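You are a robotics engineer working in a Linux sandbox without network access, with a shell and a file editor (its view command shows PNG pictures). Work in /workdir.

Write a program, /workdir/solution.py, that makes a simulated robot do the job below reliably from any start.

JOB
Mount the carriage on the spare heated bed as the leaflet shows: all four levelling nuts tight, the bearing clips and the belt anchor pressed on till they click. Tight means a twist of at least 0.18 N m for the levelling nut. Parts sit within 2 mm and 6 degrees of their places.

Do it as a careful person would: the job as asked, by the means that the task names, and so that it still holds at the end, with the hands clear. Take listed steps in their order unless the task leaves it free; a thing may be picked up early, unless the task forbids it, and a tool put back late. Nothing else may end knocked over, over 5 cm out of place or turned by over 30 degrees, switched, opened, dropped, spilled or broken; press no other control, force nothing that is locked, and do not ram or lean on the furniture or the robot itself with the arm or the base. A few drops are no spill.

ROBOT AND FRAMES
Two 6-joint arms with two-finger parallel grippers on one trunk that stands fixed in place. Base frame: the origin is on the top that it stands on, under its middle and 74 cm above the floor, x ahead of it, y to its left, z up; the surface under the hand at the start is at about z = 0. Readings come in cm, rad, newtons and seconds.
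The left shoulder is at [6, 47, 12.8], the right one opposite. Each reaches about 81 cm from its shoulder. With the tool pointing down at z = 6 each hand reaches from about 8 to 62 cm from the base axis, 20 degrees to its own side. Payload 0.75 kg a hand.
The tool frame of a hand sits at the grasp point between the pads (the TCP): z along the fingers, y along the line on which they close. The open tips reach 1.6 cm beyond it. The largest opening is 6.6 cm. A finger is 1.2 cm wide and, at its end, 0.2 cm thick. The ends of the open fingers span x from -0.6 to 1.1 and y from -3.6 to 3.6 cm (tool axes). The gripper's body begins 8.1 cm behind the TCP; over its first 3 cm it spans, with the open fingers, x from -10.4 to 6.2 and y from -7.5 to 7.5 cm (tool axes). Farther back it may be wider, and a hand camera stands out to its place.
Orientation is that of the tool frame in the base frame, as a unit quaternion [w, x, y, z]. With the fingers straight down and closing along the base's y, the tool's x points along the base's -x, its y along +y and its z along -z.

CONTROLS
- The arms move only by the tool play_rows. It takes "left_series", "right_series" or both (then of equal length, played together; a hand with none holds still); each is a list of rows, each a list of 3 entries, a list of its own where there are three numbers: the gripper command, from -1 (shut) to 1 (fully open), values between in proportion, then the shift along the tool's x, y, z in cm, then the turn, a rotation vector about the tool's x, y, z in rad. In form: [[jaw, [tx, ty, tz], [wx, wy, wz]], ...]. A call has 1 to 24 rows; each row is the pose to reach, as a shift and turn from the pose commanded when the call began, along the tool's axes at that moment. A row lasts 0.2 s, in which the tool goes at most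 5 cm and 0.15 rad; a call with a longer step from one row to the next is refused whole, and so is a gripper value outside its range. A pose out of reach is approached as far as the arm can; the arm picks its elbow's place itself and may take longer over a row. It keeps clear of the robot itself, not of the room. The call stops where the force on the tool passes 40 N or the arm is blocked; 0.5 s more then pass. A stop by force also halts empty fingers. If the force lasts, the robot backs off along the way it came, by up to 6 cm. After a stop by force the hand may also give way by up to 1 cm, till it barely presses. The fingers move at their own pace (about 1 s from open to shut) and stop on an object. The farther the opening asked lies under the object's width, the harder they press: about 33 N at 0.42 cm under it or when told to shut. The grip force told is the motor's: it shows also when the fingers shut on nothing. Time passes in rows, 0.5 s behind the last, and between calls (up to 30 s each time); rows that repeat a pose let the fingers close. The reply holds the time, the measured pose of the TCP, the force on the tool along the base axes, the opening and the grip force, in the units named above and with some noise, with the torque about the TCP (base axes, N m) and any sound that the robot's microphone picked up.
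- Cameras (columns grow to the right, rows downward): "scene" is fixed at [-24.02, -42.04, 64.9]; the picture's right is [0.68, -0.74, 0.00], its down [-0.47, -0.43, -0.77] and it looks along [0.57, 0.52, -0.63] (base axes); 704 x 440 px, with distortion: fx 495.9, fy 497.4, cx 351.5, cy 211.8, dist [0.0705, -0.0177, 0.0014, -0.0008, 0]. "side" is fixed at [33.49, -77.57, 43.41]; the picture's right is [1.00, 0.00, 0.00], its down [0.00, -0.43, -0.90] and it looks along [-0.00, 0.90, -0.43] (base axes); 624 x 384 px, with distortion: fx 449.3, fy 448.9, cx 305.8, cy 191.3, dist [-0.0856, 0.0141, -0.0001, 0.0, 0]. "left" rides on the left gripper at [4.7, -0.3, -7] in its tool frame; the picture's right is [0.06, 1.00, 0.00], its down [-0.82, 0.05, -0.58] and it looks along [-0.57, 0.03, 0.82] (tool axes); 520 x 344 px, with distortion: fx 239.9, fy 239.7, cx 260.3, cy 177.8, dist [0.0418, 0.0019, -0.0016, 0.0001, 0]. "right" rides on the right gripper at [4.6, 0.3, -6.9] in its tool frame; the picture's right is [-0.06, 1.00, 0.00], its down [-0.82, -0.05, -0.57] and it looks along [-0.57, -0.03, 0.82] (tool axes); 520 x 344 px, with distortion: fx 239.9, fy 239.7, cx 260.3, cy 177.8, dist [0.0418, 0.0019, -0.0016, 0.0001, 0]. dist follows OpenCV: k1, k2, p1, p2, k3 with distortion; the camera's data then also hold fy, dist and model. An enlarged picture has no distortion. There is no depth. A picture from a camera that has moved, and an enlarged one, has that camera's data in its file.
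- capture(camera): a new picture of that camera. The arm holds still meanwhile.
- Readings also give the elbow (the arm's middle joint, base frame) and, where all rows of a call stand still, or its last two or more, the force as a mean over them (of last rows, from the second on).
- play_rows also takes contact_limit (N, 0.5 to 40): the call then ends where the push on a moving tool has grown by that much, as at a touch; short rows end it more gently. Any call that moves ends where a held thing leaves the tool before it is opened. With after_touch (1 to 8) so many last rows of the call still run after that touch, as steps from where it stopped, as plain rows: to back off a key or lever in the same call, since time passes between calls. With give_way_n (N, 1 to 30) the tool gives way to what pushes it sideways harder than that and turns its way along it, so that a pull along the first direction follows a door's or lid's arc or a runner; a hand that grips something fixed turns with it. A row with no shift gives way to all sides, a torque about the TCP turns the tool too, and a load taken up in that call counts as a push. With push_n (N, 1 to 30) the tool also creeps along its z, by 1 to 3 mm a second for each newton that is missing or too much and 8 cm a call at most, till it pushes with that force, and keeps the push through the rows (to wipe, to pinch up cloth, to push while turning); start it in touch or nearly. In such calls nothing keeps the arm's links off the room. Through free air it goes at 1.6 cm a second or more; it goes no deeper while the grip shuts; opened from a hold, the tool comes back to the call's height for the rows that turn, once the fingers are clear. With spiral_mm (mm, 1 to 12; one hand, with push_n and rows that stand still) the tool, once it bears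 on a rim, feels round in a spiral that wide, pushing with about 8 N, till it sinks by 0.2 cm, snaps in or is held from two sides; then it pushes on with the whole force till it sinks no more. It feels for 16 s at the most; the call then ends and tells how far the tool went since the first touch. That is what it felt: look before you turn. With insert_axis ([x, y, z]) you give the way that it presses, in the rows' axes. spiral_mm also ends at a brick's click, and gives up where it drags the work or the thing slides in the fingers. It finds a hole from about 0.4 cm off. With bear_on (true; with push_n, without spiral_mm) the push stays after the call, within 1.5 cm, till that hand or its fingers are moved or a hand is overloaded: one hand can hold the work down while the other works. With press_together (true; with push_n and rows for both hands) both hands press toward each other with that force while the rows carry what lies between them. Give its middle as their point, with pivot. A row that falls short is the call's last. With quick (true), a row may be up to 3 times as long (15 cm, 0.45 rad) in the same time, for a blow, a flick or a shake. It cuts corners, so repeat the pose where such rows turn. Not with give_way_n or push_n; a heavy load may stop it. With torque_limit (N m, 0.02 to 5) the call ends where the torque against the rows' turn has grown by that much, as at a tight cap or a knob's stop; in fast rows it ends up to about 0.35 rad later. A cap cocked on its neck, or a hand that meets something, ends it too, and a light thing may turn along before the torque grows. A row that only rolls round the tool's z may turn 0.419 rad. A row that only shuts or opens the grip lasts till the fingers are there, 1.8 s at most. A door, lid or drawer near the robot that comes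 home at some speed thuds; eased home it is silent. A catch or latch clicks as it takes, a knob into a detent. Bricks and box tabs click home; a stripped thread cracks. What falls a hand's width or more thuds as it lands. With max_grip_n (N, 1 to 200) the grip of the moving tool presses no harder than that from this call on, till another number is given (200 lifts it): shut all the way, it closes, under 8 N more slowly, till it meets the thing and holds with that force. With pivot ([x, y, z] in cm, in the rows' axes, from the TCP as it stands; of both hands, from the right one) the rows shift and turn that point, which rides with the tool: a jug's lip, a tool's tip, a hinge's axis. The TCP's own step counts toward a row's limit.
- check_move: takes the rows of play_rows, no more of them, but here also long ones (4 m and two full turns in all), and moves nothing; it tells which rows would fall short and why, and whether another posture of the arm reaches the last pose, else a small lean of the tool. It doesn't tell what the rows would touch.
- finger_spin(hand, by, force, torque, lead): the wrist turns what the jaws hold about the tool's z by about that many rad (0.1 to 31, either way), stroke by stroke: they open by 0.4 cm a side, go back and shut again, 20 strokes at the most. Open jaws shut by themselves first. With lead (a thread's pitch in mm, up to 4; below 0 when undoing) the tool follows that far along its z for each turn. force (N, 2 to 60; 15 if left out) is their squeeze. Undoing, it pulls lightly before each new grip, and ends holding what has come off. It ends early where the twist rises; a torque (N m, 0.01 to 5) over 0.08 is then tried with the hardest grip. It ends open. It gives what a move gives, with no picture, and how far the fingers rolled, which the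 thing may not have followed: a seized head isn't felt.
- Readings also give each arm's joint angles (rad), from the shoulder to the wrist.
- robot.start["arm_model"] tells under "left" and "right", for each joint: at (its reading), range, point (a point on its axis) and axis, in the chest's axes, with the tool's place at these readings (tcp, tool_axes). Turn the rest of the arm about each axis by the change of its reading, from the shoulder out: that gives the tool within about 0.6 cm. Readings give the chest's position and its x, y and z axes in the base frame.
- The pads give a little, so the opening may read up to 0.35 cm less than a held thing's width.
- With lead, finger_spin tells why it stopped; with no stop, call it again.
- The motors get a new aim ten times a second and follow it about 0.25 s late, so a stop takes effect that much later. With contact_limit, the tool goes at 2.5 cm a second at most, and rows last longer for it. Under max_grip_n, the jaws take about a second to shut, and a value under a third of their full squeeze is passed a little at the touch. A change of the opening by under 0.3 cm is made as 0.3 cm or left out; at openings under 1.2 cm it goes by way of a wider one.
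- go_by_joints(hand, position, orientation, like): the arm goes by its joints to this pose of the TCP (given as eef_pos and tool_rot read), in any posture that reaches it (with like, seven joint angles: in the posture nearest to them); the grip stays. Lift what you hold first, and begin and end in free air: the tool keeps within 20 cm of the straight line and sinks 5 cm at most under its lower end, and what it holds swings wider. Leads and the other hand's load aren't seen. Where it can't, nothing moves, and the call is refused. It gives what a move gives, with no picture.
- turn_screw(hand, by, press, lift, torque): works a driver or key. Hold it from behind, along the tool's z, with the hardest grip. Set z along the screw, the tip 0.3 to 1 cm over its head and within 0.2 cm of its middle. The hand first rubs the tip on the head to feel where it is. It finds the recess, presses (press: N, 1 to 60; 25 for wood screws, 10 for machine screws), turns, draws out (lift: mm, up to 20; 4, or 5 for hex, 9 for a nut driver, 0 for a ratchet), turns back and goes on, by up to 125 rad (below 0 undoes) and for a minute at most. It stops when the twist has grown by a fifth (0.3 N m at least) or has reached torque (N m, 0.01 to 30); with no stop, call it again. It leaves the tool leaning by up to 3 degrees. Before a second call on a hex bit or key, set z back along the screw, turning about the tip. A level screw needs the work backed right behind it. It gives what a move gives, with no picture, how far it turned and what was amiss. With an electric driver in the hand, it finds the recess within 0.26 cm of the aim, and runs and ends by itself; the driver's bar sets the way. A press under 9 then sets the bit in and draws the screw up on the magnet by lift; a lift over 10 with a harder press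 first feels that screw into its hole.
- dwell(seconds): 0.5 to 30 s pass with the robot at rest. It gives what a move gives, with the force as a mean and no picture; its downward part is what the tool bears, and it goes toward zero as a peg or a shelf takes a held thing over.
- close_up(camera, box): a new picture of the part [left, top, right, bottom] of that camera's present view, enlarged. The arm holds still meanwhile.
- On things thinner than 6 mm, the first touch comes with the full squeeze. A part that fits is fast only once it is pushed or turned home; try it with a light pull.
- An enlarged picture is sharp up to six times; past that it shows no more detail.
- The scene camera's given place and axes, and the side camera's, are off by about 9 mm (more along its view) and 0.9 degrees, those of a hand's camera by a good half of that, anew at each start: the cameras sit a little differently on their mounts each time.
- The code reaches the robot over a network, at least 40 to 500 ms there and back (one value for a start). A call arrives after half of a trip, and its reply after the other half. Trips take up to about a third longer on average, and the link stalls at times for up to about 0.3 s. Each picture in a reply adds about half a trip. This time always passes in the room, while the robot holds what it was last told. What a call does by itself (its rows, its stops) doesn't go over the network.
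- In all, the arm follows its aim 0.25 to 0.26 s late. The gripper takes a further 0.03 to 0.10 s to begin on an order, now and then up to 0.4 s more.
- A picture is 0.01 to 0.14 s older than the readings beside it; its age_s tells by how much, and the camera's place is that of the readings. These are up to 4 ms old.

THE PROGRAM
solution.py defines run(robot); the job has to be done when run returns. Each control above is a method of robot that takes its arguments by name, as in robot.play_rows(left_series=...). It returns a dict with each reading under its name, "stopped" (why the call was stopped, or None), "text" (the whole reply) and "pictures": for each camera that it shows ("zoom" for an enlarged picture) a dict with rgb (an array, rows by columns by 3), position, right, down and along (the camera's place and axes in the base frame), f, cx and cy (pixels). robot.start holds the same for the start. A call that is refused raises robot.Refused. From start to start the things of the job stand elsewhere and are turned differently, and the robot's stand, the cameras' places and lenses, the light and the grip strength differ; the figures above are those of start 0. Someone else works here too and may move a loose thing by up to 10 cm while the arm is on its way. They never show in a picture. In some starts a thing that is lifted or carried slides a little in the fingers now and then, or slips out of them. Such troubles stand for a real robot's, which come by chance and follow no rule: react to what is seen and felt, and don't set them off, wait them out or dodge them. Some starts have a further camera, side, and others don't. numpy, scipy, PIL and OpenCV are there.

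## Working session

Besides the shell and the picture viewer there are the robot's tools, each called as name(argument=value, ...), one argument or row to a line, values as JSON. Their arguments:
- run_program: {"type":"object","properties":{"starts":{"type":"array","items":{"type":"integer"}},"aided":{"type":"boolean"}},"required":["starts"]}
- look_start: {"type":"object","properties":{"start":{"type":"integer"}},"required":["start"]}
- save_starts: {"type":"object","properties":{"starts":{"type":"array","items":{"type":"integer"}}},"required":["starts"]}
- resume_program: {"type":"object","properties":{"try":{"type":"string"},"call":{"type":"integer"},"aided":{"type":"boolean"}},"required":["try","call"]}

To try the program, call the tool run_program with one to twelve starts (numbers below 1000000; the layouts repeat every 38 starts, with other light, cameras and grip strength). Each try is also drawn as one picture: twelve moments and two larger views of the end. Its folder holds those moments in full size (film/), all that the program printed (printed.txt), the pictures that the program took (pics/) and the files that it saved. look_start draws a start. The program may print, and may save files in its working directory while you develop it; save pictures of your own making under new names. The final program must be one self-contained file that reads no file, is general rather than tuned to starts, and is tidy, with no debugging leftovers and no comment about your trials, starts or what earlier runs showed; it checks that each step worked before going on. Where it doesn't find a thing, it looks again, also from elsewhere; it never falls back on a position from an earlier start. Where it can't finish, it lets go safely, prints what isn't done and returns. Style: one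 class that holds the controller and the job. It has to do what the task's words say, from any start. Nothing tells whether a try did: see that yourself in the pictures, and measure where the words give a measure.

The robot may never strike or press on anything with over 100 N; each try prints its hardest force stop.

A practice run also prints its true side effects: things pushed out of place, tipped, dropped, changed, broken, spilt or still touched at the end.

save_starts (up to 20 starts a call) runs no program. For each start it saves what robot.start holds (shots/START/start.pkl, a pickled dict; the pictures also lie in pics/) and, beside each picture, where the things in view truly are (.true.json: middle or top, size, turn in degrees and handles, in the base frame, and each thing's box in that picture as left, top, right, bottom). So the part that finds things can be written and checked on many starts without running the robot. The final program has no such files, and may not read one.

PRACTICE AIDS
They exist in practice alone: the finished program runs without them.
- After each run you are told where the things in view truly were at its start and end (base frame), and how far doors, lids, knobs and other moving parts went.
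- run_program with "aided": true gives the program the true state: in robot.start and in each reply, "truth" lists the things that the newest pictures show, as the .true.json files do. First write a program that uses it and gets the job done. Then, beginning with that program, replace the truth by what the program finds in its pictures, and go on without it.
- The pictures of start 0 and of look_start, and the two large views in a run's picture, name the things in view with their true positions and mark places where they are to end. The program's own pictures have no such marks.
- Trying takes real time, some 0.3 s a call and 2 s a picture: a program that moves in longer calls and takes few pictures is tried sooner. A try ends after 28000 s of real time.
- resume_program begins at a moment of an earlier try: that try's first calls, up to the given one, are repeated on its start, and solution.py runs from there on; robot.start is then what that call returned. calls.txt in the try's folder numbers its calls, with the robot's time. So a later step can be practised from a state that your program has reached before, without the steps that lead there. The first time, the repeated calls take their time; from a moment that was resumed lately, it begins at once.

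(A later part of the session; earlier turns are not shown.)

View /workdir/v/a.png

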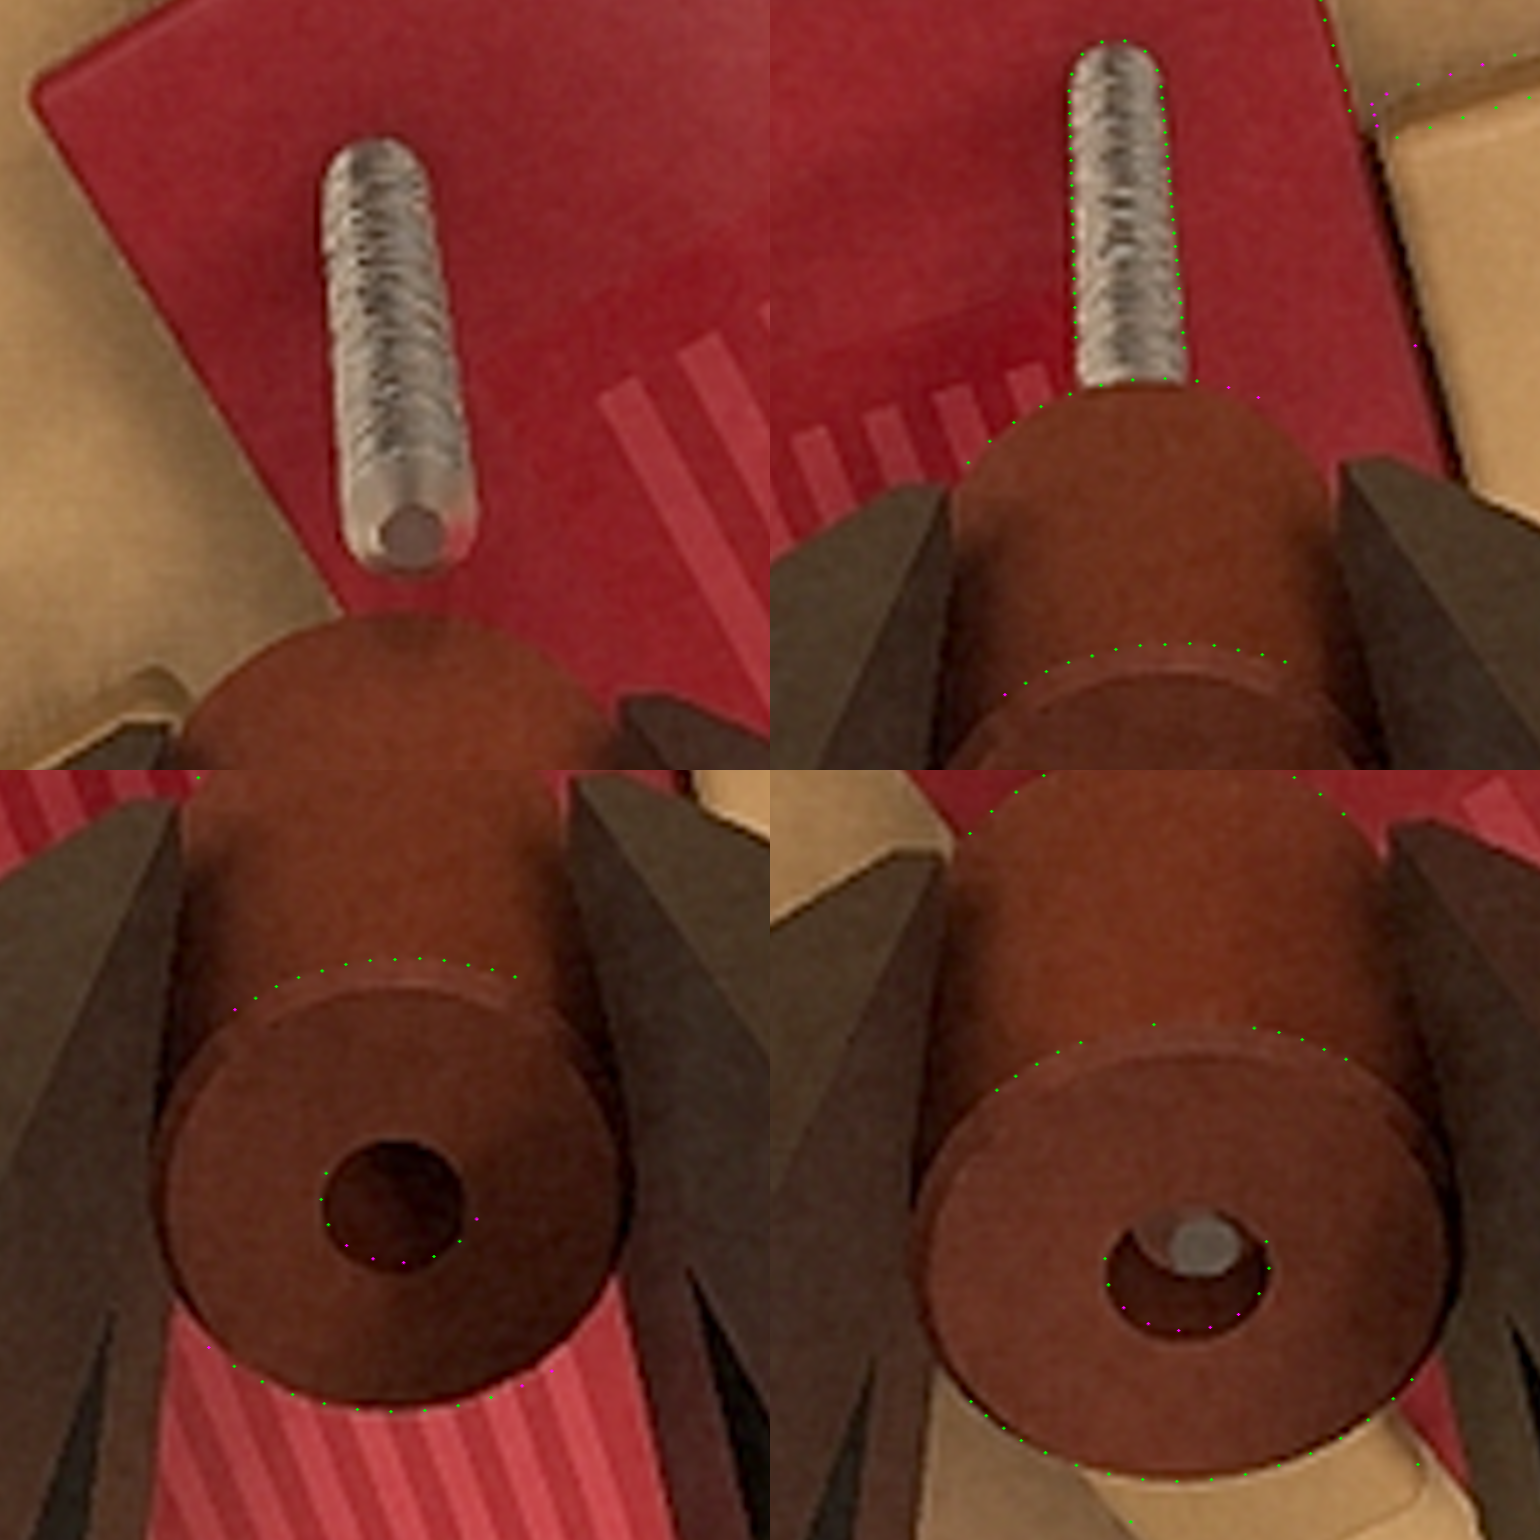

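```bash
cd /workdir; ls; ls src dev dev/exp; wc -l src/*; cat mk.sh; cat src/a_geometry.py src/b_shapes.py
```

```text
dev
mk.sh
pics
runs
shots
solution.py
src
start0
v
dev:
__pycache__
base.py
beds.pkl
cal1.pkl
cal1.py
cal2.py
cal3.py
calp.pkl
col.py
dims.py
ed.py
exp
fb2.py
fing.py
fing2.py
fing3.py
fitbed.py
fitgeo.py
fr1.py
fs.py
gc.pkl
geo.py
harness.py
job.py
kin.py
kin0.py
kp.py
off.py
plan.py
plot.py
sheet.py
t1.py
t2.py
t3.py
t4.py
t5.py
trailer.py
vis0.py

dev/exp:
common.py
e1.py
e2.py
e3.py
e4.py

src:
a_geometry.py
b_shapes.py
c_vision.py
d_control.py
e_find.py
f_handle.py
g_place.py
  162 src/a_geometry.py
  145 src/b_shapes.py
  328 src/c_vision.py
  299 src/d_control.py
   41 src/e_find.py
  169 src/f_handle.py
   31 src/g_place.py
 1175 total
#!/bin/bash
cd /workdir; cat src/[a-z]_*.py > dev/job.py; cat dev/job.py dev/trailer.py dev/exp/common.py dev/exp/$1.py > solution.py; python -c "import ast;ast.parse(open('solution.py').read())"; wc -l dev/job.py
"""Mounts the carriage set on the spare heated bed, in the order of the leaflet.

Lengths are in cm, angles in rad, and poses are 4 x 4 matrices. Both arms first calibrate
themselves on the bed. Every part is then found, gripped and guided home by fitting its
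outline in the pictures of the hand cameras.
"""
from itertools import product
from types import SimpleNamespace as Record

import cv2
import numpy as np
from scipy.optimize import least_squares
from scipy.spatial.transform import Rotation

# ---------------------------------------------------------------------------------- poses

X, Y, Z = 0, 1, 2
DEG = np.pi / 180
CORNERS = list(product((-1, 1), repeat=2))


def pose(rotation=np.eye(3), place=(0, 0, 0)):
    out = np.eye(4)
    out[:3, :3], out[:3, 3] = rotation, place
    return out


def shift(x=0, y=0, z=0):
    return pose(place=(x, y, z))


def turn(axis, angle):
    """Turn about a coordinate axis; an array of angles gives an array of poses."""
    out = np.zeros(np.shape(angle) + (4, 4))
    i, j = (axis + 1) % 3, (axis + 2) % 3
    out[..., 3, 3] = out[..., axis, axis] = 1
    out[..., i, i] = out[..., j, j] = np.cos(angle)
    out[..., j, i], out[..., i, j] = np.sin(angle), -np.sin(angle)
    return out


def twist(vector):
    """Pose from a shift and a rotation vector."""
    return pose(Rotation.from_rotvec(vector[3:]).as_matrix(), vector[:3])


def untwist(frame):
    return np.concatenate([frame[..., :3, 3], Rotation.from_matrix(frame[..., :3, :3]).as_rotvec()], -1)


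def inv(frame):
    return np.linalg.inv(frame)


def apply(frame, points):
    return np.asarray(points) @ frame[:3, :3].T + frame[:3, 3]


def length(vectors):
    return np.linalg.norm(vectors, axis=-1)


def unit(vectors):
    return vectors / np.maximum(length(vectors), 1e-9)[..., None]


def heading(frame):
    return np.arctan2(frame[1, 0], frame[0, 0])


def tilt(frame):
    """Angle between the z axis of a pose and that of its parent."""
    return np.arccos(np.clip(frame[2, 2], -1, 1))


def jacobian(function, at, step=1e-5):
    value = function(at)
    return np.array([(function(at + step * way) - value) / step for way in np.eye(len(at))]).T


# ----------------------------------------------------------------------------------- arms

SIDE = {"left": 1, "right": -1}
DOWN = turn(Y, np.pi)
LINKS = [(Z, (0, 0, 0)), (Y, (0, 0, 0)), (Y, (5.95, 0, 30)), (Z, (0, 0, 20)), (Y, (0, 0, 10)), (Z, (0, 0, 19.975))]
JOINT_RANGE = np.array([[-2.9, -1.7, 0.40, -1.6, 0.3, -2.95], [2.9, 1.15, 3.0, 1.6, 2.1, 2.95]])
LINK_MASSES = [(1, 0.8, (2, 0, 21)), (2, 0.8, (0, 0, 10)), (3, 0.4, (0, 0, 5)), (5, 0.8, (0, 0, -10.5))]
CAMERA_MOUNT = {
    hand: pose(Rotation.from_matrix([[0.06 * s, -0.817, -0.574], [0.998, 0.049 * s, 0.034 * s],
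                                     [0, -0.575, 0.818]]).as_matrix(), (4.7, -0.27 * s, -6.9))
    for hand, s in SIDE.items()}
TIP = np.array([0.35, 0, 1.6])
FULL_OPENING = 6.6


def shoulder(hand):
    return np.array([6, 47 * SIDE[hand], 12.8])


def link_frames(hand, joints):
    """Poses of the six links, the last being the tool's, at one or many sets of joint angles."""
    frame, frames = shift(*shoulder(hand)), []
    for k, (axis, offset) in enumerate(LINKS):
        frame = frame @ shift(*offset) @ turn(axis, joints[..., k] * (1 if axis == Y else -SIDE[hand]))
        frames.append(frame)
    return frames


def forward(hand, joints):
    return link_frames(hand, joints)[-1]


def inverse(hand, tool):
    """Joint angles that give a tool pose with the elbow up, or None beyond the arm's length."""
    side = SIDE[hand]
    wrist = apply(tool, (0, 0, -19.975)) - shoulder(hand)
    upper, lower, crank = np.hypot(5.95, 30), 30, np.arctan2(5.95, 30)
    cosine = (wrist @ wrist - upper ** 2 - lower ** 2) / (2 * upper * lower)
    if abs(cosine) >= 1:
        return None
    bend, swing = np.arccos(cosine), np.arctan2(wrist[1], wrist[0])
    lean = np.arctan2(length(wrist[:2]), wrist[2]) - np.arctan2(lower * np.sin(bend), upper + lower * cosine)
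    rest = inv(turn(Z, swing) @ turn(Y, lean + bend)) @ tool
    roll, pitch, spin = Rotation.from_matrix(rest[:3, :3]).as_euler("ZYZ")
    return np.array([-side * swing, lean - crank, bend + crank, -side * roll, pitch, -side * spin])


def clear_of_wall(hand, joints):
    """The wall is beside the left arm's foot, so that elbow must not swing out past it."""
    return hand == "right" or -30 * np.sin(joints[1]) * np.sin(joints[0]) < 6


def joint_torques(hand, joints, loads):
    """Torques (N m) on the joints from forces (N), each given with its link and its point there."""
    frames, torques = link_frames(hand, joints), np.zeros(6)
    for link, force, point in loads:
        for k in range(link + 1):
            axis = frames[k][:3, LINKS[k][0]] * (1 if LINKS[k][0] == Y else -SIDE[hand])
            torques[k] += axis @ np.cross(apply(frames[link], point) - frames[k][:3, 3], force) / 100
    return torques


def slack(hand, joints, payload):
    """How far each joint lies from its command while it is driven up, and while it is driven down."""
    weights = [(link, (0, 0, -9.81 * mass), point) for link, mass, point in LINK_MASSES + [(5, payload, TIP)]]
    load = joint_torques(hand, joints, weights)
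    rising = np.array([-3.2, -2, -3, -2.5, -4.3, -4.3]) + np.array([0, 0.8, 0, 15, 0, 0]) * load
    falling = np.array([3.2, 15, 14, 2.5, 4.3, 4.3]) + np.array([0, 3, 0, 15, 0, 0]) * load
    return rising / 1000, falling / 1000


def hand_points(opening):
    """Points on the fingers and round the gripper's body, in tool axes."""
    half = opening / 2
    points = []
    for z in (1.6, 0.6, -0.6, -2, -3.5):
        grow = (1.6 - z) / 4.6
        xs = np.linspace(-0.2 - 1.6 * grow, 0.9 + 0.9 * grow, 3)
        points += product(xs, np.outer((-1, 1), (half + 0.4 * grow, half + 0.2 + 1.9 * grow)).ravel(), [z])
    points += product((-3, 0, 3), (-7.5, -5, -2.5, 0, 2.5, 5, 7.5), (-8, -11, -14))
    points += product((-10.4, -7, 6.2), (-3, 0, 3), (-8, -11, -14))
    return np.array(points)


# --------------------------------------------------------------------------------- shapes

COLOURS = {"wood": (190, 135, 85), "nest": (225, 175, 105), "bed": (190, 40, 55), "black": (50, 48, 48),
           "steel": (170, 165, 160), "hole": (35, 20, 15), "spacer": (125, 48, 35), "nut": (235, 200, 50),
           "clip": (230, 105, 25), "anchor": (55, 85, 190), "bearing": (175, 170, 160)}
MATERIALS = list(COLOURS)
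# Each material's stretch of (log red/green, log blue/green), counted from the colour of the table.
CHROMA = {"wood": [(-0.03, 0.04), (0.03, -0.11)], "bed": [(0.3, 0.42), (1.3, 0.55)],
          "spacer": [(0.36, 0.1), (0.62, -0.14)], "nut": [(-0.2, -0.5), (-0.05, -1.6)],
          "clip": [(0.16, -0.15), (0.5, -1.0)], "anchor": [(-0.35, 0.8), (-0.9, 1.25)],
          "bearing": [(-0.16, 0.2), (-0.3, 0.42)]}
HUES = list(CHROMA)


def box(xs, ys, zs, material):
    """A solid is a convex prism: its base polygon, the way to its other end, and its material."""
    (x0, x1), (y0, y1) = sorted(xs), sorted(ys)
    base = [(x0, y0, zs[0]), (x1, y0, zs[0]), (x1, y1, zs[0]), (x0, y1, zs[0])]
    return np.array(base, float), np.array([0, 0, zs[1] - zs[0]], float), material


def cylinder(x, y, radius, zs, material, sides=24):
    angles = (np.arange(sides) + 0.5) * 2 * np.pi / sides
    radius *= 1 + (np.pi / sides) ** 2 / 3
    base = np.c_[x + radius * np.cos(angles), y + radius * np.sin(angles), np.full(sides, zs[0])]
    return base, np.array([0, 0, zs[1] - zs[0]], float), material


def moved(frame, solids):
    return [(apply(frame, base), frame[:3, :3] @ way, material) for base, way, material in solids]


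def bed_solids():
    """The bed in its nest, from the middle of its top; x runs along the long side."""
    solids = [box((-10.97, 10.97), (-8.47, 8.47), (-0.3, 0), "bed"),
              box((-12.47, 12.47), (-9.97, 9.97), (-1.05, -0.3), "nest")]
    for a, b in CORNERS:
        solids += [cylinder(10 * a, 7.5 * b, 0.2, (0, STUD_HEIGHT), "steel", 12),
                   cylinder(11.8 * a, 9.3 * b, 0.4, (-0.3, -0.25), "steel", 16),
                   box((6.03 * a, 9.47 * a), (8.57 * b, 9.77 * b), (-0.3, 0.25), "nest"),
                   box((11.07 * a, 12.27 * a), (4.03 * b, 6.97 * b), (-0.3, 0.25), "nest")]
    return solids


def carriage_solids():
    """The carriage, from the middle of its plate's top; x runs along the long side."""
    plate = (-0.4, 0)
    solids = [box((-4, 4), (-1.4, 1.4), plate, "black"), box((-0.8, 0.8), (-0.5, 0.5), (0, 0.9), "steel")]
    for a in (-1, 1):
        solids += [box((-11.1, 11.1), (6.4 * a, 8.6 * a), plate, "black"),
                   box((3.5 * a, 6.9 * a), (-7, 7), plate, "black")]
    for (x, y), a in product(CRADLES, (-1, 1)):
        solids += [box((x + 0.8 * a, x + 1.1 * a), (y - 1.2, y + 1.2), (0, 0.8), "steel"),
                   box((x - 1.07, x + 1.07), (y + 1.25 * a, y + 1.5 * a), (0, 0.33), "steel")]
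        solids += [box((x + 1.15 * a, x + 1.46 * a), (y + 0.89 * b, y + 1.2 * b), (0, 0.52), "steel") for b in (-1, 1)]
    return solids


def bearing_solids():
    solids = [cylinder(0, 0, 0.75, (-1.17, 1.17), "bearing"), cylinder(0, 0, 0.55, (-1.2, 1.2), "hole", 16)]
    solids += [cylinder(0, 0, 0.755, (z - 0.06, z + 0.06), "hole") for z in (-RING, RING)]
    return moved(shift(z=0.75) @ turn(X, np.pi / 2), solids)


BED_HEIGHT, STUD_HEIGHT, RING = 1.1, 3.38, 0.8
STUDS = [(10 * a, 7.5 * b) for a, b in CORNERS]
CRADLES = [(5.2 * a, 3.4 * b) for a, b in CORNERS]
# The small parts are drawn from the middle of their underside, as they sit in the assembly.
SOLIDS = {
    "bed": bed_solids(),
    "carriage": carriage_solids(),
    "spacer": [cylinder(0, 0, 0.8, (0.03, 1.77), "spacer"), cylinder(0, 0, 0.24, (0, 1.773), "hole", 16)],
    "nut": [cylinder(0, 0, 1.68, (0.01, 0.99), "nut"), cylinder(0, 0, 0.39, (0.005, 0.995), "wood", 16),
            cylinder(0, 0, 0.235, (0, 1), "hole", 16)],
    "bearing": bearing_solids(),
    "clip": [box((-1.44, 1.44), (-0.8, 0.8), (1.6, 1.88), "clip")]
    + [box((1.15 * a, 1.44 * a), (-0.8, 0.8), (0, 1.6), "clip") for a in (-1, 1)],
    "anchor": [box((-1.24, 1.24), (-0.94, 0.94), (0, 1.48), "anchor")]
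    + [box((0.165 * a, 1.24 * a), (-0.94, 0.94), (1.48, 2.18), "anchor") for a in (-1, 1)],
}


def shape(solids, backdrop=()):
    """Faces and edges of some solids. Those of the backdrop only hide them or lie behind them."""
    every = list(solids) + list(backdrop)
    faces = max(len(base) for base, _, _ in every) + 2
    normals, offsets = np.zeros((len(every), faces, 3)), np.ones((len(every), faces))
    starts, ends, owners, middles = [], [], [], []
    for k, (base, way, _) in enumerate(every):
        n, following, middle = len(base), np.roll(base, -1, 0), base.mean(0) + way / 2
        outward = unit(np.r_[np.cross(following - base, way), [-way, way]])
        anchors = np.r_[base, [base[0], base[0] + way]]
        outward *= np.sign(((anchors - middle) * outward).sum(1))[:, None]
        normals[k, :n + 2], offsets[k, :n + 2] = outward, (outward * anchors).sum(1)
        middles.append(middle)
        if k < len(solids):
            i = np.arange(n)
            starts += [base, base + way, base]
            ends += [following, following + way, base + way]
            owners += [np.c_[np.full(n, k), i, other] for other in (np.full(n, n), np.full(n, n + 1), (i - 1) % n)]
    return Record(normals=normals, offsets=offsets, starts=np.concatenate(starts), ends=np.concatenate(ends),
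                  owners=np.concatenate(owners), middles=np.array(middles),
                  materials=np.array([MATERIALS.index(solid[2]) for solid in every] + [0]))


def cast(body, eye, points):
    """The solid (-1 for none) that the ray to each point meets first, and the shade of that face."""
    rays = (points - eye).astype(np.float32)
    slope = (rays @ body.normals.reshape(-1, 3).T.astype(np.float32)).reshape(len(rays), *body.offsets.shape)
    slope[slope == 0] = 1e-9
    depth = (body.offsets - body.normals @ eye).astype(np.float32) / slope
    entries = np.where(slope < 0, depth, 0)
    near, far = entries.max(2), np.where(slope > 0, depth, 1e9).min(2)
    near = np.where((near > 0) & (near < far), near, np.inf)
    solid, ray = near.argmin(1), np.arange(len(rays))
    hit = np.isfinite(near[ray, solid])
    upward = body.normals[solid, entries[ray, solid].argmax(1), 2]
    return np.where(hit, solid, -1), np.where(hit, 0.55 + 0.45 * np.clip(upward, 0, 1), 1)


def subset(record, chosen):
    return Record(**{name: values[chosen] for name, values in vars(record).items()})


def corners_of(solids):
    return np.concatenate([np.r_[base, base + way] for base, way, _ in solids])


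def resting(kind, rotation):
    """A way for a part to lie: its pose over the point of the floor under its middle."""
    corners = apply(rotation, corners_of(SOLIDS[kind]))
    low, high = corners.min(0), corners.max(0)
    frame = shift(*-(low + high)[:2] / 2, -low[2]) @ rotation
    solids = moved(frame, SOLIDS[kind])
    return Record(frame=frame, size=high - low, round=abs(np.diff(high - low)[0]) < 0.02,
                  body=shape(solids), solids=solids,
                  hulls=[corners_of([solid]) for solid in solids if solid[2] != "hole"])


UPRIGHT, ON_SIDE, ON_END, ON_HEAD = np.eye(4), turn(X, np.pi / 2), turn(Y, np.pi / 2), turn(X, np.pi)
RESTS = {kind: [resting(kind, rotation) for rotation in rotations] for kind, rotations in {
    "spacer": (UPRIGHT, ON_SIDE), "nut": (UPRIGHT,), "bearing": (UPRIGHT, ON_SIDE),
    "clip": (UPRIGHT, ON_SIDE, ON_END, ON_HEAD), "anchor": (UPRIGHT, ON_SIDE, ON_END, ON_HEAD)}.items()}
```

```bash
cd /workdir; cat src/c_vision.py
```

```text
# --------------------------------------------------------------------------------- vision

FINGER_EDGE = np.array([(1.8, 2.08, -3), (0.85, 0.12, 1.6), (0.85, 0, 1.6), (-0.16, 0, 1.6), (-1.8, 0.45, -3)])
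FINGER_HULLS = [np.r_[FINGER_EDGE, [(-3, 0.8, -6.5), (2.4, 3.3, -6), (-2, 4, -6)]],
                np.array(list(product((-2, 2.3), (0.7, 5), (-3.3, -6))))]
GRID = np.arange(-90.0, 91)


def make_view(picture, wood):
    axes = np.array([picture["right"], picture["down"], picture["along"]], float).T
    image = picture["rgb"].astype(np.float32)
    lens = picture.get("dist")
    return Record(image=image, wood=wood, free=np.ones(image.shape[:2], np.uint8),
                  focal=np.array([picture["f"], picture.get("fy", picture["f"])]),
                  centre=np.array([picture["cx"], picture["cy"]]),
                  lens=np.zeros(5) if lens is None else np.array(lens, float),
                  pose=pose(Rotation.from_matrix(axes).as_matrix(), picture["position"]))


def project(view, frame, points):
    """Pixels of points that are given in a frame."""
    seen = apply(inv(view.pose) @ frame, points)
    x, y = np.moveaxis(np.clip(seen[..., :2] / np.maximum(seen[..., 2:], 1e-3), -4, 4), -1, 0)
    k1, k2, p1, p2, k3 = view.lens
    r = np.minimum(x * x + y * y, 2)
    gain = 1 + r * (k1 + r * (k2 + r * k3))
    bent = [x * gain + 2 * p1 * x * y + p2 * (r + 2 * x * x), y * gain + p1 * (r + 2 * y * y) + 2 * p2 * x * y]
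    return np.stack(bent, -1) * view.focal + view.centre


def to_level(view, pixels, height):
    """Where the rays through some pixels come down to a height; far away if they never do."""
    flat = (np.array(pixels, float) - view.centre) / view.focal
    flat = cv2.undistortPoints(flat.reshape(-1, 1, 2), np.eye(3), view.lens)[:, 0]
    rays, eye = np.c_[flat, np.ones(len(flat))] @ view.pose[:3, :3].T, view.pose[:3, 3]
    return eye + rays * ((height - eye[2]) / np.minimum(rays[:, 2:], -1e-3))


def shows(view, pixels):
    """Which pixels lie inside the picture and are not behind the hand."""
    rows, columns = view.free.shape
    u, v = np.moveaxis(np.round(pixels).astype(int), -1, 0)
    inside = (u > 2) & (u < columns - 3) & (v > 2) & (v < rows - 3)
    return inside & (view.free[np.clip(v, 0, rows - 1), np.clip(u, 0, columns - 1)] > 0)


def sample(image, pixels):
    pixels = pixels.astype(np.float32)
    return cv2.remap(image, pixels[..., 0], pixels[..., 1], cv2.INTER_LINEAR, borderMode=cv2.BORDER_REPLICATE)


def silhouette(view, frame, hulls, margin=0):
    mask = np.zeros_like(view.free)
    for points in hulls:
        hull = cv2.convexHull(np.round(project(view, frame, points) * 16).astype(np.int32))
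        cv2.fillConvexPoly(mask, hull, 1, shift=4)
    return cv2.dilate(mask, np.ones((2 * margin + 1,) * 2))


def log_chroma(colours):
    logs = np.log(colours + 6)
    return np.stack([logs[..., 0] - logs[..., 1], logs[..., 2] - logs[..., 1]], -1)


def wood_chroma(picture):
    chroma = log_chroma(picture["rgb"].astype(np.float32)).reshape(-1, 2)
    middle = np.array([0.28, -0.37])
    for radius in (0.2, 0.12, 0.12):
        near = length(chroma - middle) < radius
        middle = np.median(chroma[near], 0) if near.mean() > 0.02 else middle
    return middle


def hue_distances(view, colours):
    """How far colours lie from each material of CHROMA."""
    chroma = (log_chroma(colours) - view.wood).astype(np.float32)[..., None, :]
    start, end = np.array(list(CHROMA.values()), np.float32).transpose(1, 0, 2)
    along = np.clip(((chroma - start) * (end - start)).sum(-1) / length(end - start) ** 2, 0, 1)
    return length(chroma - start - along[..., None] * (end - start))


def hue_mask(view, name):
    """The pixels that have a material's colour."""
    if not hasattr(view, "hues"):
        distances = hue_distances(view, cv2.GaussianBlur(view.image, (0, 0), 0.8))
        view.hues = np.where(distances.min(2) < 0.3, distances.argmin(2), -1)
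    return (view.hues == HUES.index(name)).astype(np.uint8) & view.free


def paper_mask(view):
    """The pixels of wide white things."""
    wood, green = hue_mask(view, "wood") > 0, view.image[..., 1]
    white = hue_mask(view, "bearing") & (green > (1.25 * np.median(green[wood]) if wood.any() else 150))
    size = 2 * int(0.6 * view.focal[0] / view.pose[2, 3]) + 1
    white = cv2.morphologyEx(white, cv2.MORPH_CLOSE, np.ones((3, 3)))
    return cv2.dilate(cv2.morphologyEx(white, cv2.MORPH_OPEN, np.ones((size, size))), np.ones((5, 5)))


def outline(view, frame, body, spacing=5):
    """Marks, some pixels apart, on those edges of a shape that show as a clean step in colour."""
    eye = apply(inv(frame), view.pose[:3, 3])
    solid, first, second = body.owners.T
    front = body.normals @ eye > body.offsets
    crease = np.abs(body.normals[solid, first, 2] - body.normals[solid, second, 2]) > 0.7
    edges = np.flatnonzero((front[solid, first] != front[solid, second]) | (front[solid, first] & crease))
    starts, ways = body.starts[edges], body.ends[edges] - body.starts[edges]
    counts = np.ceil(length(ways) / length(starts + ways / 2 - eye) * view.focal[0] / spacing).astype(int)
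    shares = np.concatenate([(np.arange(n) + 0.5) / n for n in counts])
    starts, ways, solid = (np.repeat(values, counts, 0) for values in (starts, ways, solid[edges]))
    marks = Record(points=starts + shares[:, None] * ways, along=unit(ways), solid=solid)
    marks = subset(marks, shows(view, project(view, frame, marks.points)))
    if not len(marks.points):
        return marks
    marks.out = unit(np.cross(marks.along, marks.points - eye))
    marks.out *= np.where(((marks.points - body.middles[marks.solid]) * marks.out).sum(1) < 0, -1, 1)[:, None]
    step = 2 / view.focal[0] * length(marks.points - eye)[:, None] * marks.out
    hits, shades = zip(*[cast(body, eye, marks.points + k * step) for k in (-1, -0.1, 0.1, 1)])
    material = body.materials[np.array(hits)]
    colour = np.array(list(COLOURS.values()))[material] * np.array(shades)[..., None]
    marks.inner, marks.outer, marks.contrast = material[1], material[2], unit(colour[1] - colour[2])
    mirror = (marks.inner == MATERIALS.index("bearing")) & (marks.outer != MATERIALS.index("hole"))
    return subset(marks, (hits[1] == marks.solid) & ~mirror & (length(colour[1] - colour[2]) > 45)
                  & (length(colour[0] - colour[1]) < 30) & (length(colour[2] - colour[3]) < 30))


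def find_edges(view, frame, marks, reach):
    """Looks across each mark of an outline, up to reach pixels far, for the step that it predicts."""
    pixels = project(view, frame, marks.points)
    tangent = unit(project(view, frame, marks.points + 0.01 * marks.along) - pixels)
    normal = tangent[:, ::-1] * (1, -1)
    normal *= np.sign(((project(view, frame, marks.points + 0.01 * marks.out) - pixels) * normal).sum(1))[:, None]
    steps = np.arange(-reach - 2.5, reach + 2.51, 0.5)
    grid = pixels[:, None] + steps[:, None] * normal[:, None]
    profile = sum(sample(view.image, grid + k * tangent[:, None]) for k in (-1, 0, 1)) / 3
    change = (profile[:, 2:-6] + profile[:, 3:-5] - profile[:, 5:-3] - profile[:, 6:-2]) / 3
    strength = (change * marks.contrast[:, None]).sum(2)
    weight = np.tile(np.exp(-0.5 * (steps[4:-4] / reach) ** 2), (len(pixels), 1))
    for name in ("spacer", "nut", "clip", "anchor"):
        rim = (marks.inner == MATERIALS.index(name)) & (marks.inner != marks.outer)
        if rim.any():
            distances = hue_distances(view, profile[rim])
            lead = np.delete(distances, HUES.index(name), -1).min(-1) - distances[..., HUES.index(name)]
            member = np.clip(0.5 + lead / 0.3, 0, 1)
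            strength[rim] = length(change[rim])
            weight[rim] *= np.clip(2 * (member[:, :-8] - member[:, 8:]), 0, 1)
    before, peak, after = strength[:, :-2], strength[:, 1:-1], strength[:, 2:]
    merit = np.where((peak >= before) & (peak > after), peak * weight[:, 1:-1], 0)
    best = np.arange(len(pixels)), merit.argmax(1)
    bend = np.minimum(before[best] - 2 * peak[best] + after[best], -1e-6)
    found = pixels + (steps[5:-5][best[1]] + 0.25 * (before[best] - after[best]) / bend)[:, None] * normal
    visible = shows(view, pixels)
    edges = Record(points=marks.points, pixels=found, normal=normal, inner=marks.inner)
    return subset(edges, visible & shows(view, found) & (merit[best] > 3)), visible.sum()


def edge_errors(view, frame, edges):
    return ((project(view, frame, edges.points) - edges.pixels) * edges.normal).sum(1)


def track(view, marks_from, prior, spread, reaches=(6, 3, 2), start=None):
    """Fits a pose to a picture by its outline. The spread tells how sure the prior is, in its own axes."""
    frame, stiffness = prior if start is None else start, np.diag(1 / np.array(spread, float) ** 2)
    for reach in reaches:
        marks = marks_from(frame)
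        edges, visible = find_edges(view, frame, marks, reach) if len(marks.points) else (marks, 0)
        if len(edges.points) < 6:
            return Record(pose=prior, score=0, count=0)
        slopes = jacobian(lambda step: edge_errors(view, frame @ twist(step), edges), np.zeros(6))
        errors, step = edge_errors(view, frame, edges), np.zeros(6)
        for rounds in range(1, 7):
            scale = max(reach / 2 / rounds, 0.6)
            weights = 1 / (1 + ((errors + slopes @ step) / scale) ** 2) ** 2
            information = slopes.T @ (weights[:, None] * slopes)
            pull = slopes.T @ (weights * errors) + stiffness @ untwist(inv(prior) @ frame)
            step = -np.linalg.solve(information + stiffness, pull)
        frame = frame @ twist(step)
    count = (np.abs(edge_errors(view, frame, edges)) < max(1, view.focal[0] / 500)).sum()
    return Record(pose=frame, score=count / visible, count=count, information=information, edges=edges)


def track_shape(view, body, prior, spread, reaches=(6, 3, 2), start=None):
    return track(view, lambda frame: outline(view, frame, body), prior, spread, reaches, start)


def find_rings(view, frame, radius, angles):
    """Searches round a pose for the two dark rings of a lying bearing. Gives its pose and how well they show."""
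    pixel = length(frame[:3, 3] - view.pose[:3, 3]) / view.focal[0]
    grey = np.log(cv2.GaussianBlur(view.image.mean(2), (0, 0), 0.035 / pixel) + 10)
    steps = np.arange(-radius, radius, 0.06)
    offsets = np.array(list(product(steps, steps, [0])))
    middles = project(view, frame, offsets + (0, 0, 1.3)) - project(view, frame, np.array([0, 0, 1.3]))
    best = frame, 0
    for angle in angles:
        eye = apply(inv(frame @ turn(Z, angle)), view.pose[:3, 3])
        arc = np.arctan2(eye[0], eye[2] - 0.75) + np.linspace(-1, 1, 6)
        lines = [[(0.75 * np.sin(a), y + aside, 0.75 + 0.75 * np.cos(a)) for a in arc for y in (-RING, RING)]
                 for aside in (0, -0.15, 0.15)]
        ring, left, right = (sample(grey, middles[:, None] + line) for line in project(view, frame @ turn(Z, angle), lines))
        darker = np.clip(np.minimum(left, right) - ring, -0.1, 0.7).reshape(len(offsets), -1, 2).mean(1).min(1)
        if darker.max() > best[1]:
            best = frame @ shift(*offsets[darker.argmax()]) @ turn(Z, angle), darker.max()
    return best


def finger_marks(opening, eye):
    """The outline of the dark fingertips, as the hand's camera sees it."""
    points, along, away = [], [], []
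    for side, (first, last, count, out) in product((-1, 1), ((0, 1, 14, 1), (2, 3, 6, -1), (4, 3, 14, -1))):
        start, end = (FINGER_EDGE[[first, last]] + (0, opening / 2, 0)) * (1, side, 1)
        points += list(np.linspace(start, end, count + 2)[1:-1])
        along += [unit(end - start)] * count
        away += [(max(out, 0), side * out, max(out, 0))] * count
    points, along = np.array(points), np.array(along)
    out = unit(np.cross(along, points - eye))
    black = np.full(len(points), MATERIALS.index("black"))
    return Record(points=points, along=along, out=out * np.sign((out * away).sum(1))[:, None], inner=black,
                  outer=0 * black, contrast=np.tile(-unit(np.array([1, 0.6, 0.4])), (len(points), 1)))


def bed_rim(view):
    """Pixels on the border of the biggest red patch, save where the picture or a finger cuts it off."""
    mask = cv2.morphologyEx(hue_mask(view, "bed"), cv2.MORPH_OPEN, np.ones((3, 3)))
    count, labels, stats, _ = cv2.connectedComponentsWithStats(mask)
    if count < 2 or stats[1:, cv2.CC_STAT_AREA].max() < 500:
        return None
    patch = (labels == 1 + stats[1:, cv2.CC_STAT_AREA].argmax()).astype(np.uint8)
    cv2.fillConvexPoly(patch, cv2.convexHull(cv2.findNonZero(patch)), 1)
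    rim = cv2.findContours(patch, cv2.RETR_EXTERNAL, cv2.CHAIN_APPROX_NONE)[0][0][::2, 0]
    true = cv2.erode(view.free, np.ones((9, 9)), borderValue=0) & cv2.dilate(mask, np.ones((5, 5)))
    rim = rim[true[rim[:, 1], rim[:, 0]] > 0]
    return rim if len(rim) > 40 else None


def rough_bed(view, guess=None):
    """The bed's pose from the border of its red face, or None if that doesn't fit."""
    rim = bed_rim(view)
    if rim is None:
        return None
    points, eye = to_level(view, rim, BED_HEIGHT), view.pose[:3, 3]
    if guess is None:
        middle, sides, angle = cv2.minAreaRect(points[:, :2].astype(np.float32))
        guess = shift(*middle, BED_HEIGHT) @ turn(Z, (angle + 90 * (sides[0] < sides[1])) * DEG)

    def placed(error):
        return view.pose @ twist(error) @ inv(view.pose) @ guess

    def misses(error):
        ends = apply(inv(placed(error)), np.r_[[eye], points])
        hits = ends[0] + (ends[1:] - ends[0]) * ends[0, 2] / (ends[0, 2] - ends[1:, 2:])
        return np.r_[(np.abs(hits[:, :2]) - (11, 8.5)).max(1), error[:3] * 0.3, error[3:] * 3]

    error = np.zeros(6)
    for loss, scale in (("soft_l1", 0.5), ("cauchy", 0.2)):
        error = least_squares(misses, error, loss=loss, f_scale=scale).x
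    return placed(error) if np.mean(np.abs(misses(error)[:-6]) < 0.5) > 0.6 else None


def patches(view, kind):
    """The borders of the whole patches of a part's colour."""
    mask = hue_mask(view, kind) & ~paper_mask(view) if kind == "bearing" else hue_mask(view, kind)
    mask = cv2.morphologyEx(mask, cv2.MORPH_OPEN, np.ones((3, 3)))
    if kind == "bearing":
        mask = cv2.morphologyEx(mask, cv2.MORPH_CLOSE, np.ones((5, 5)))
    clear = cv2.erode(view.free, np.ones((3, 3)), borderValue=0)
    for border in cv2.findContours(mask, cv2.RETR_LIST, cv2.CHAIN_APPROX_NONE)[0]:
        if cv2.contourArea(border, True) < -20 and clear[border[:, 0, 1], border[:, 0, 0]].mean() > 0.93:
            yield border[:, 0]


def overlap(view, border, rest, frame):
    """Slides a part over its floor to cover a patch. Gives the pose and the share that they have in common."""
    scale, middle = 48 / np.ptp(border, axis=0).max(), border.mean(0)

    def paint(polygons):
        canvas = np.zeros((96, 96), np.uint8)
        for polygon in polygons:
            cv2.fillPoly(canvas, [np.round(((polygon - middle) * scale + 48) * 16).astype(np.int32)], 1, shift=4)
        return canvas

    def centre(canvas):
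        moments = cv2.moments(canvas, True)
        return (np.array([moments["m10"], moments["m01"]]) / max(moments["m00"], 1) - 48) / scale + middle

    patch = cv2.dilate(paint([border]), np.ones((int(scale / 2) * 2 + 1,) * 2))
    for _ in range(2):
        covered = paint([cv2.convexHull(project(view, frame, hull).astype(np.float32))[:, 0] for hull in rest.hulls])
        ends = to_level(view, [centre(patch), centre(covered)], frame[2, 3] + rest.size[2] / 2)
        frame = shift(*ends[0] - ends[1]) @ frame
    return frame, (patch & covered).sum() / (patch | covered).sum()


def guesses(view, border, kind, floor):
    """The ways in which a part could lie so as to make a patch, the likeliest first."""
    middle = to_level(view, [border.mean(0)], floor + 0.8)[0]
    depth = apply(inv(view.pose), middle)[2]
    area = (cv2.contourArea(border) + len(border) / 2) * depth ** 3 / view.focal[0] ** 2 / length(middle - view.pose[:3, 3])
    if not (5 < area < 14 if kind == "nut" else 1.3 < area < 9):
        return []
    found = []
    for rest in RESTS[kind]:
        angles = [0] if rest.round else np.arange(0, 360 if rest is RESTS["clip"][2] else 180, 12) * DEG
        fits = [overlap(view, border, rest, shift(*middle[:2], floor) @ turn(Z, angle)) for angle in angles]
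        frame, share = max(fits, key=lambda fit: fit[1])
        found.append(Record(kind=kind, rest=rest, pose=frame, share=share))
    return sorted(found, key=lambda guess: -guess.share)


def stands_alone(view, border):
    """Whether a patch is surrounded by bare table or paper."""
    ring = (border - border.mean(0)) * 1.3 + 4 * unit(border - border.mean(0)) + border.mean(0)
    u, v = np.round(ring[shows(view, ring)]).astype(int).T
    return (hue_mask(view, "wood") | paper_mask(view))[v, u].sum() > 0.55 * len(u)


def far_edge(views, nearest):
    """For each y of GRID, the x at which a leaflet stands on the table, at nearest or beyond."""
    cells = np.stack(np.broadcast_arrays(GRID[:, None], GRID, 0), -1)
    votes = np.zeros(cells.shape[:2])
    for view in views:
        pixels, green = project(view, np.eye(4), cells), view.image[..., 1]
        pale = hue_mask(view, "bearing") & (green > 0.7 * np.median(green[view.free > 0]))
        votes += shows(view, pixels) * sample(pale - 2.0 * hue_mask(view, "wood"), pixels)
    blocked = cv2.morphologyEx((votes > 0).astype(np.uint8), cv2.MORPH_CLOSE, np.ones((3, 5)))
    blocked = cv2.morphologyEx(blocked, cv2.MORPH_OPEN, np.ones((1, 9)))
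    blocked[GRID < nearest], blocked[-1] = 0, 1
    return cv2.erode(GRID[blocked.argmax(0)][None] - 0.5, np.ones((1, 5)))[0]
```

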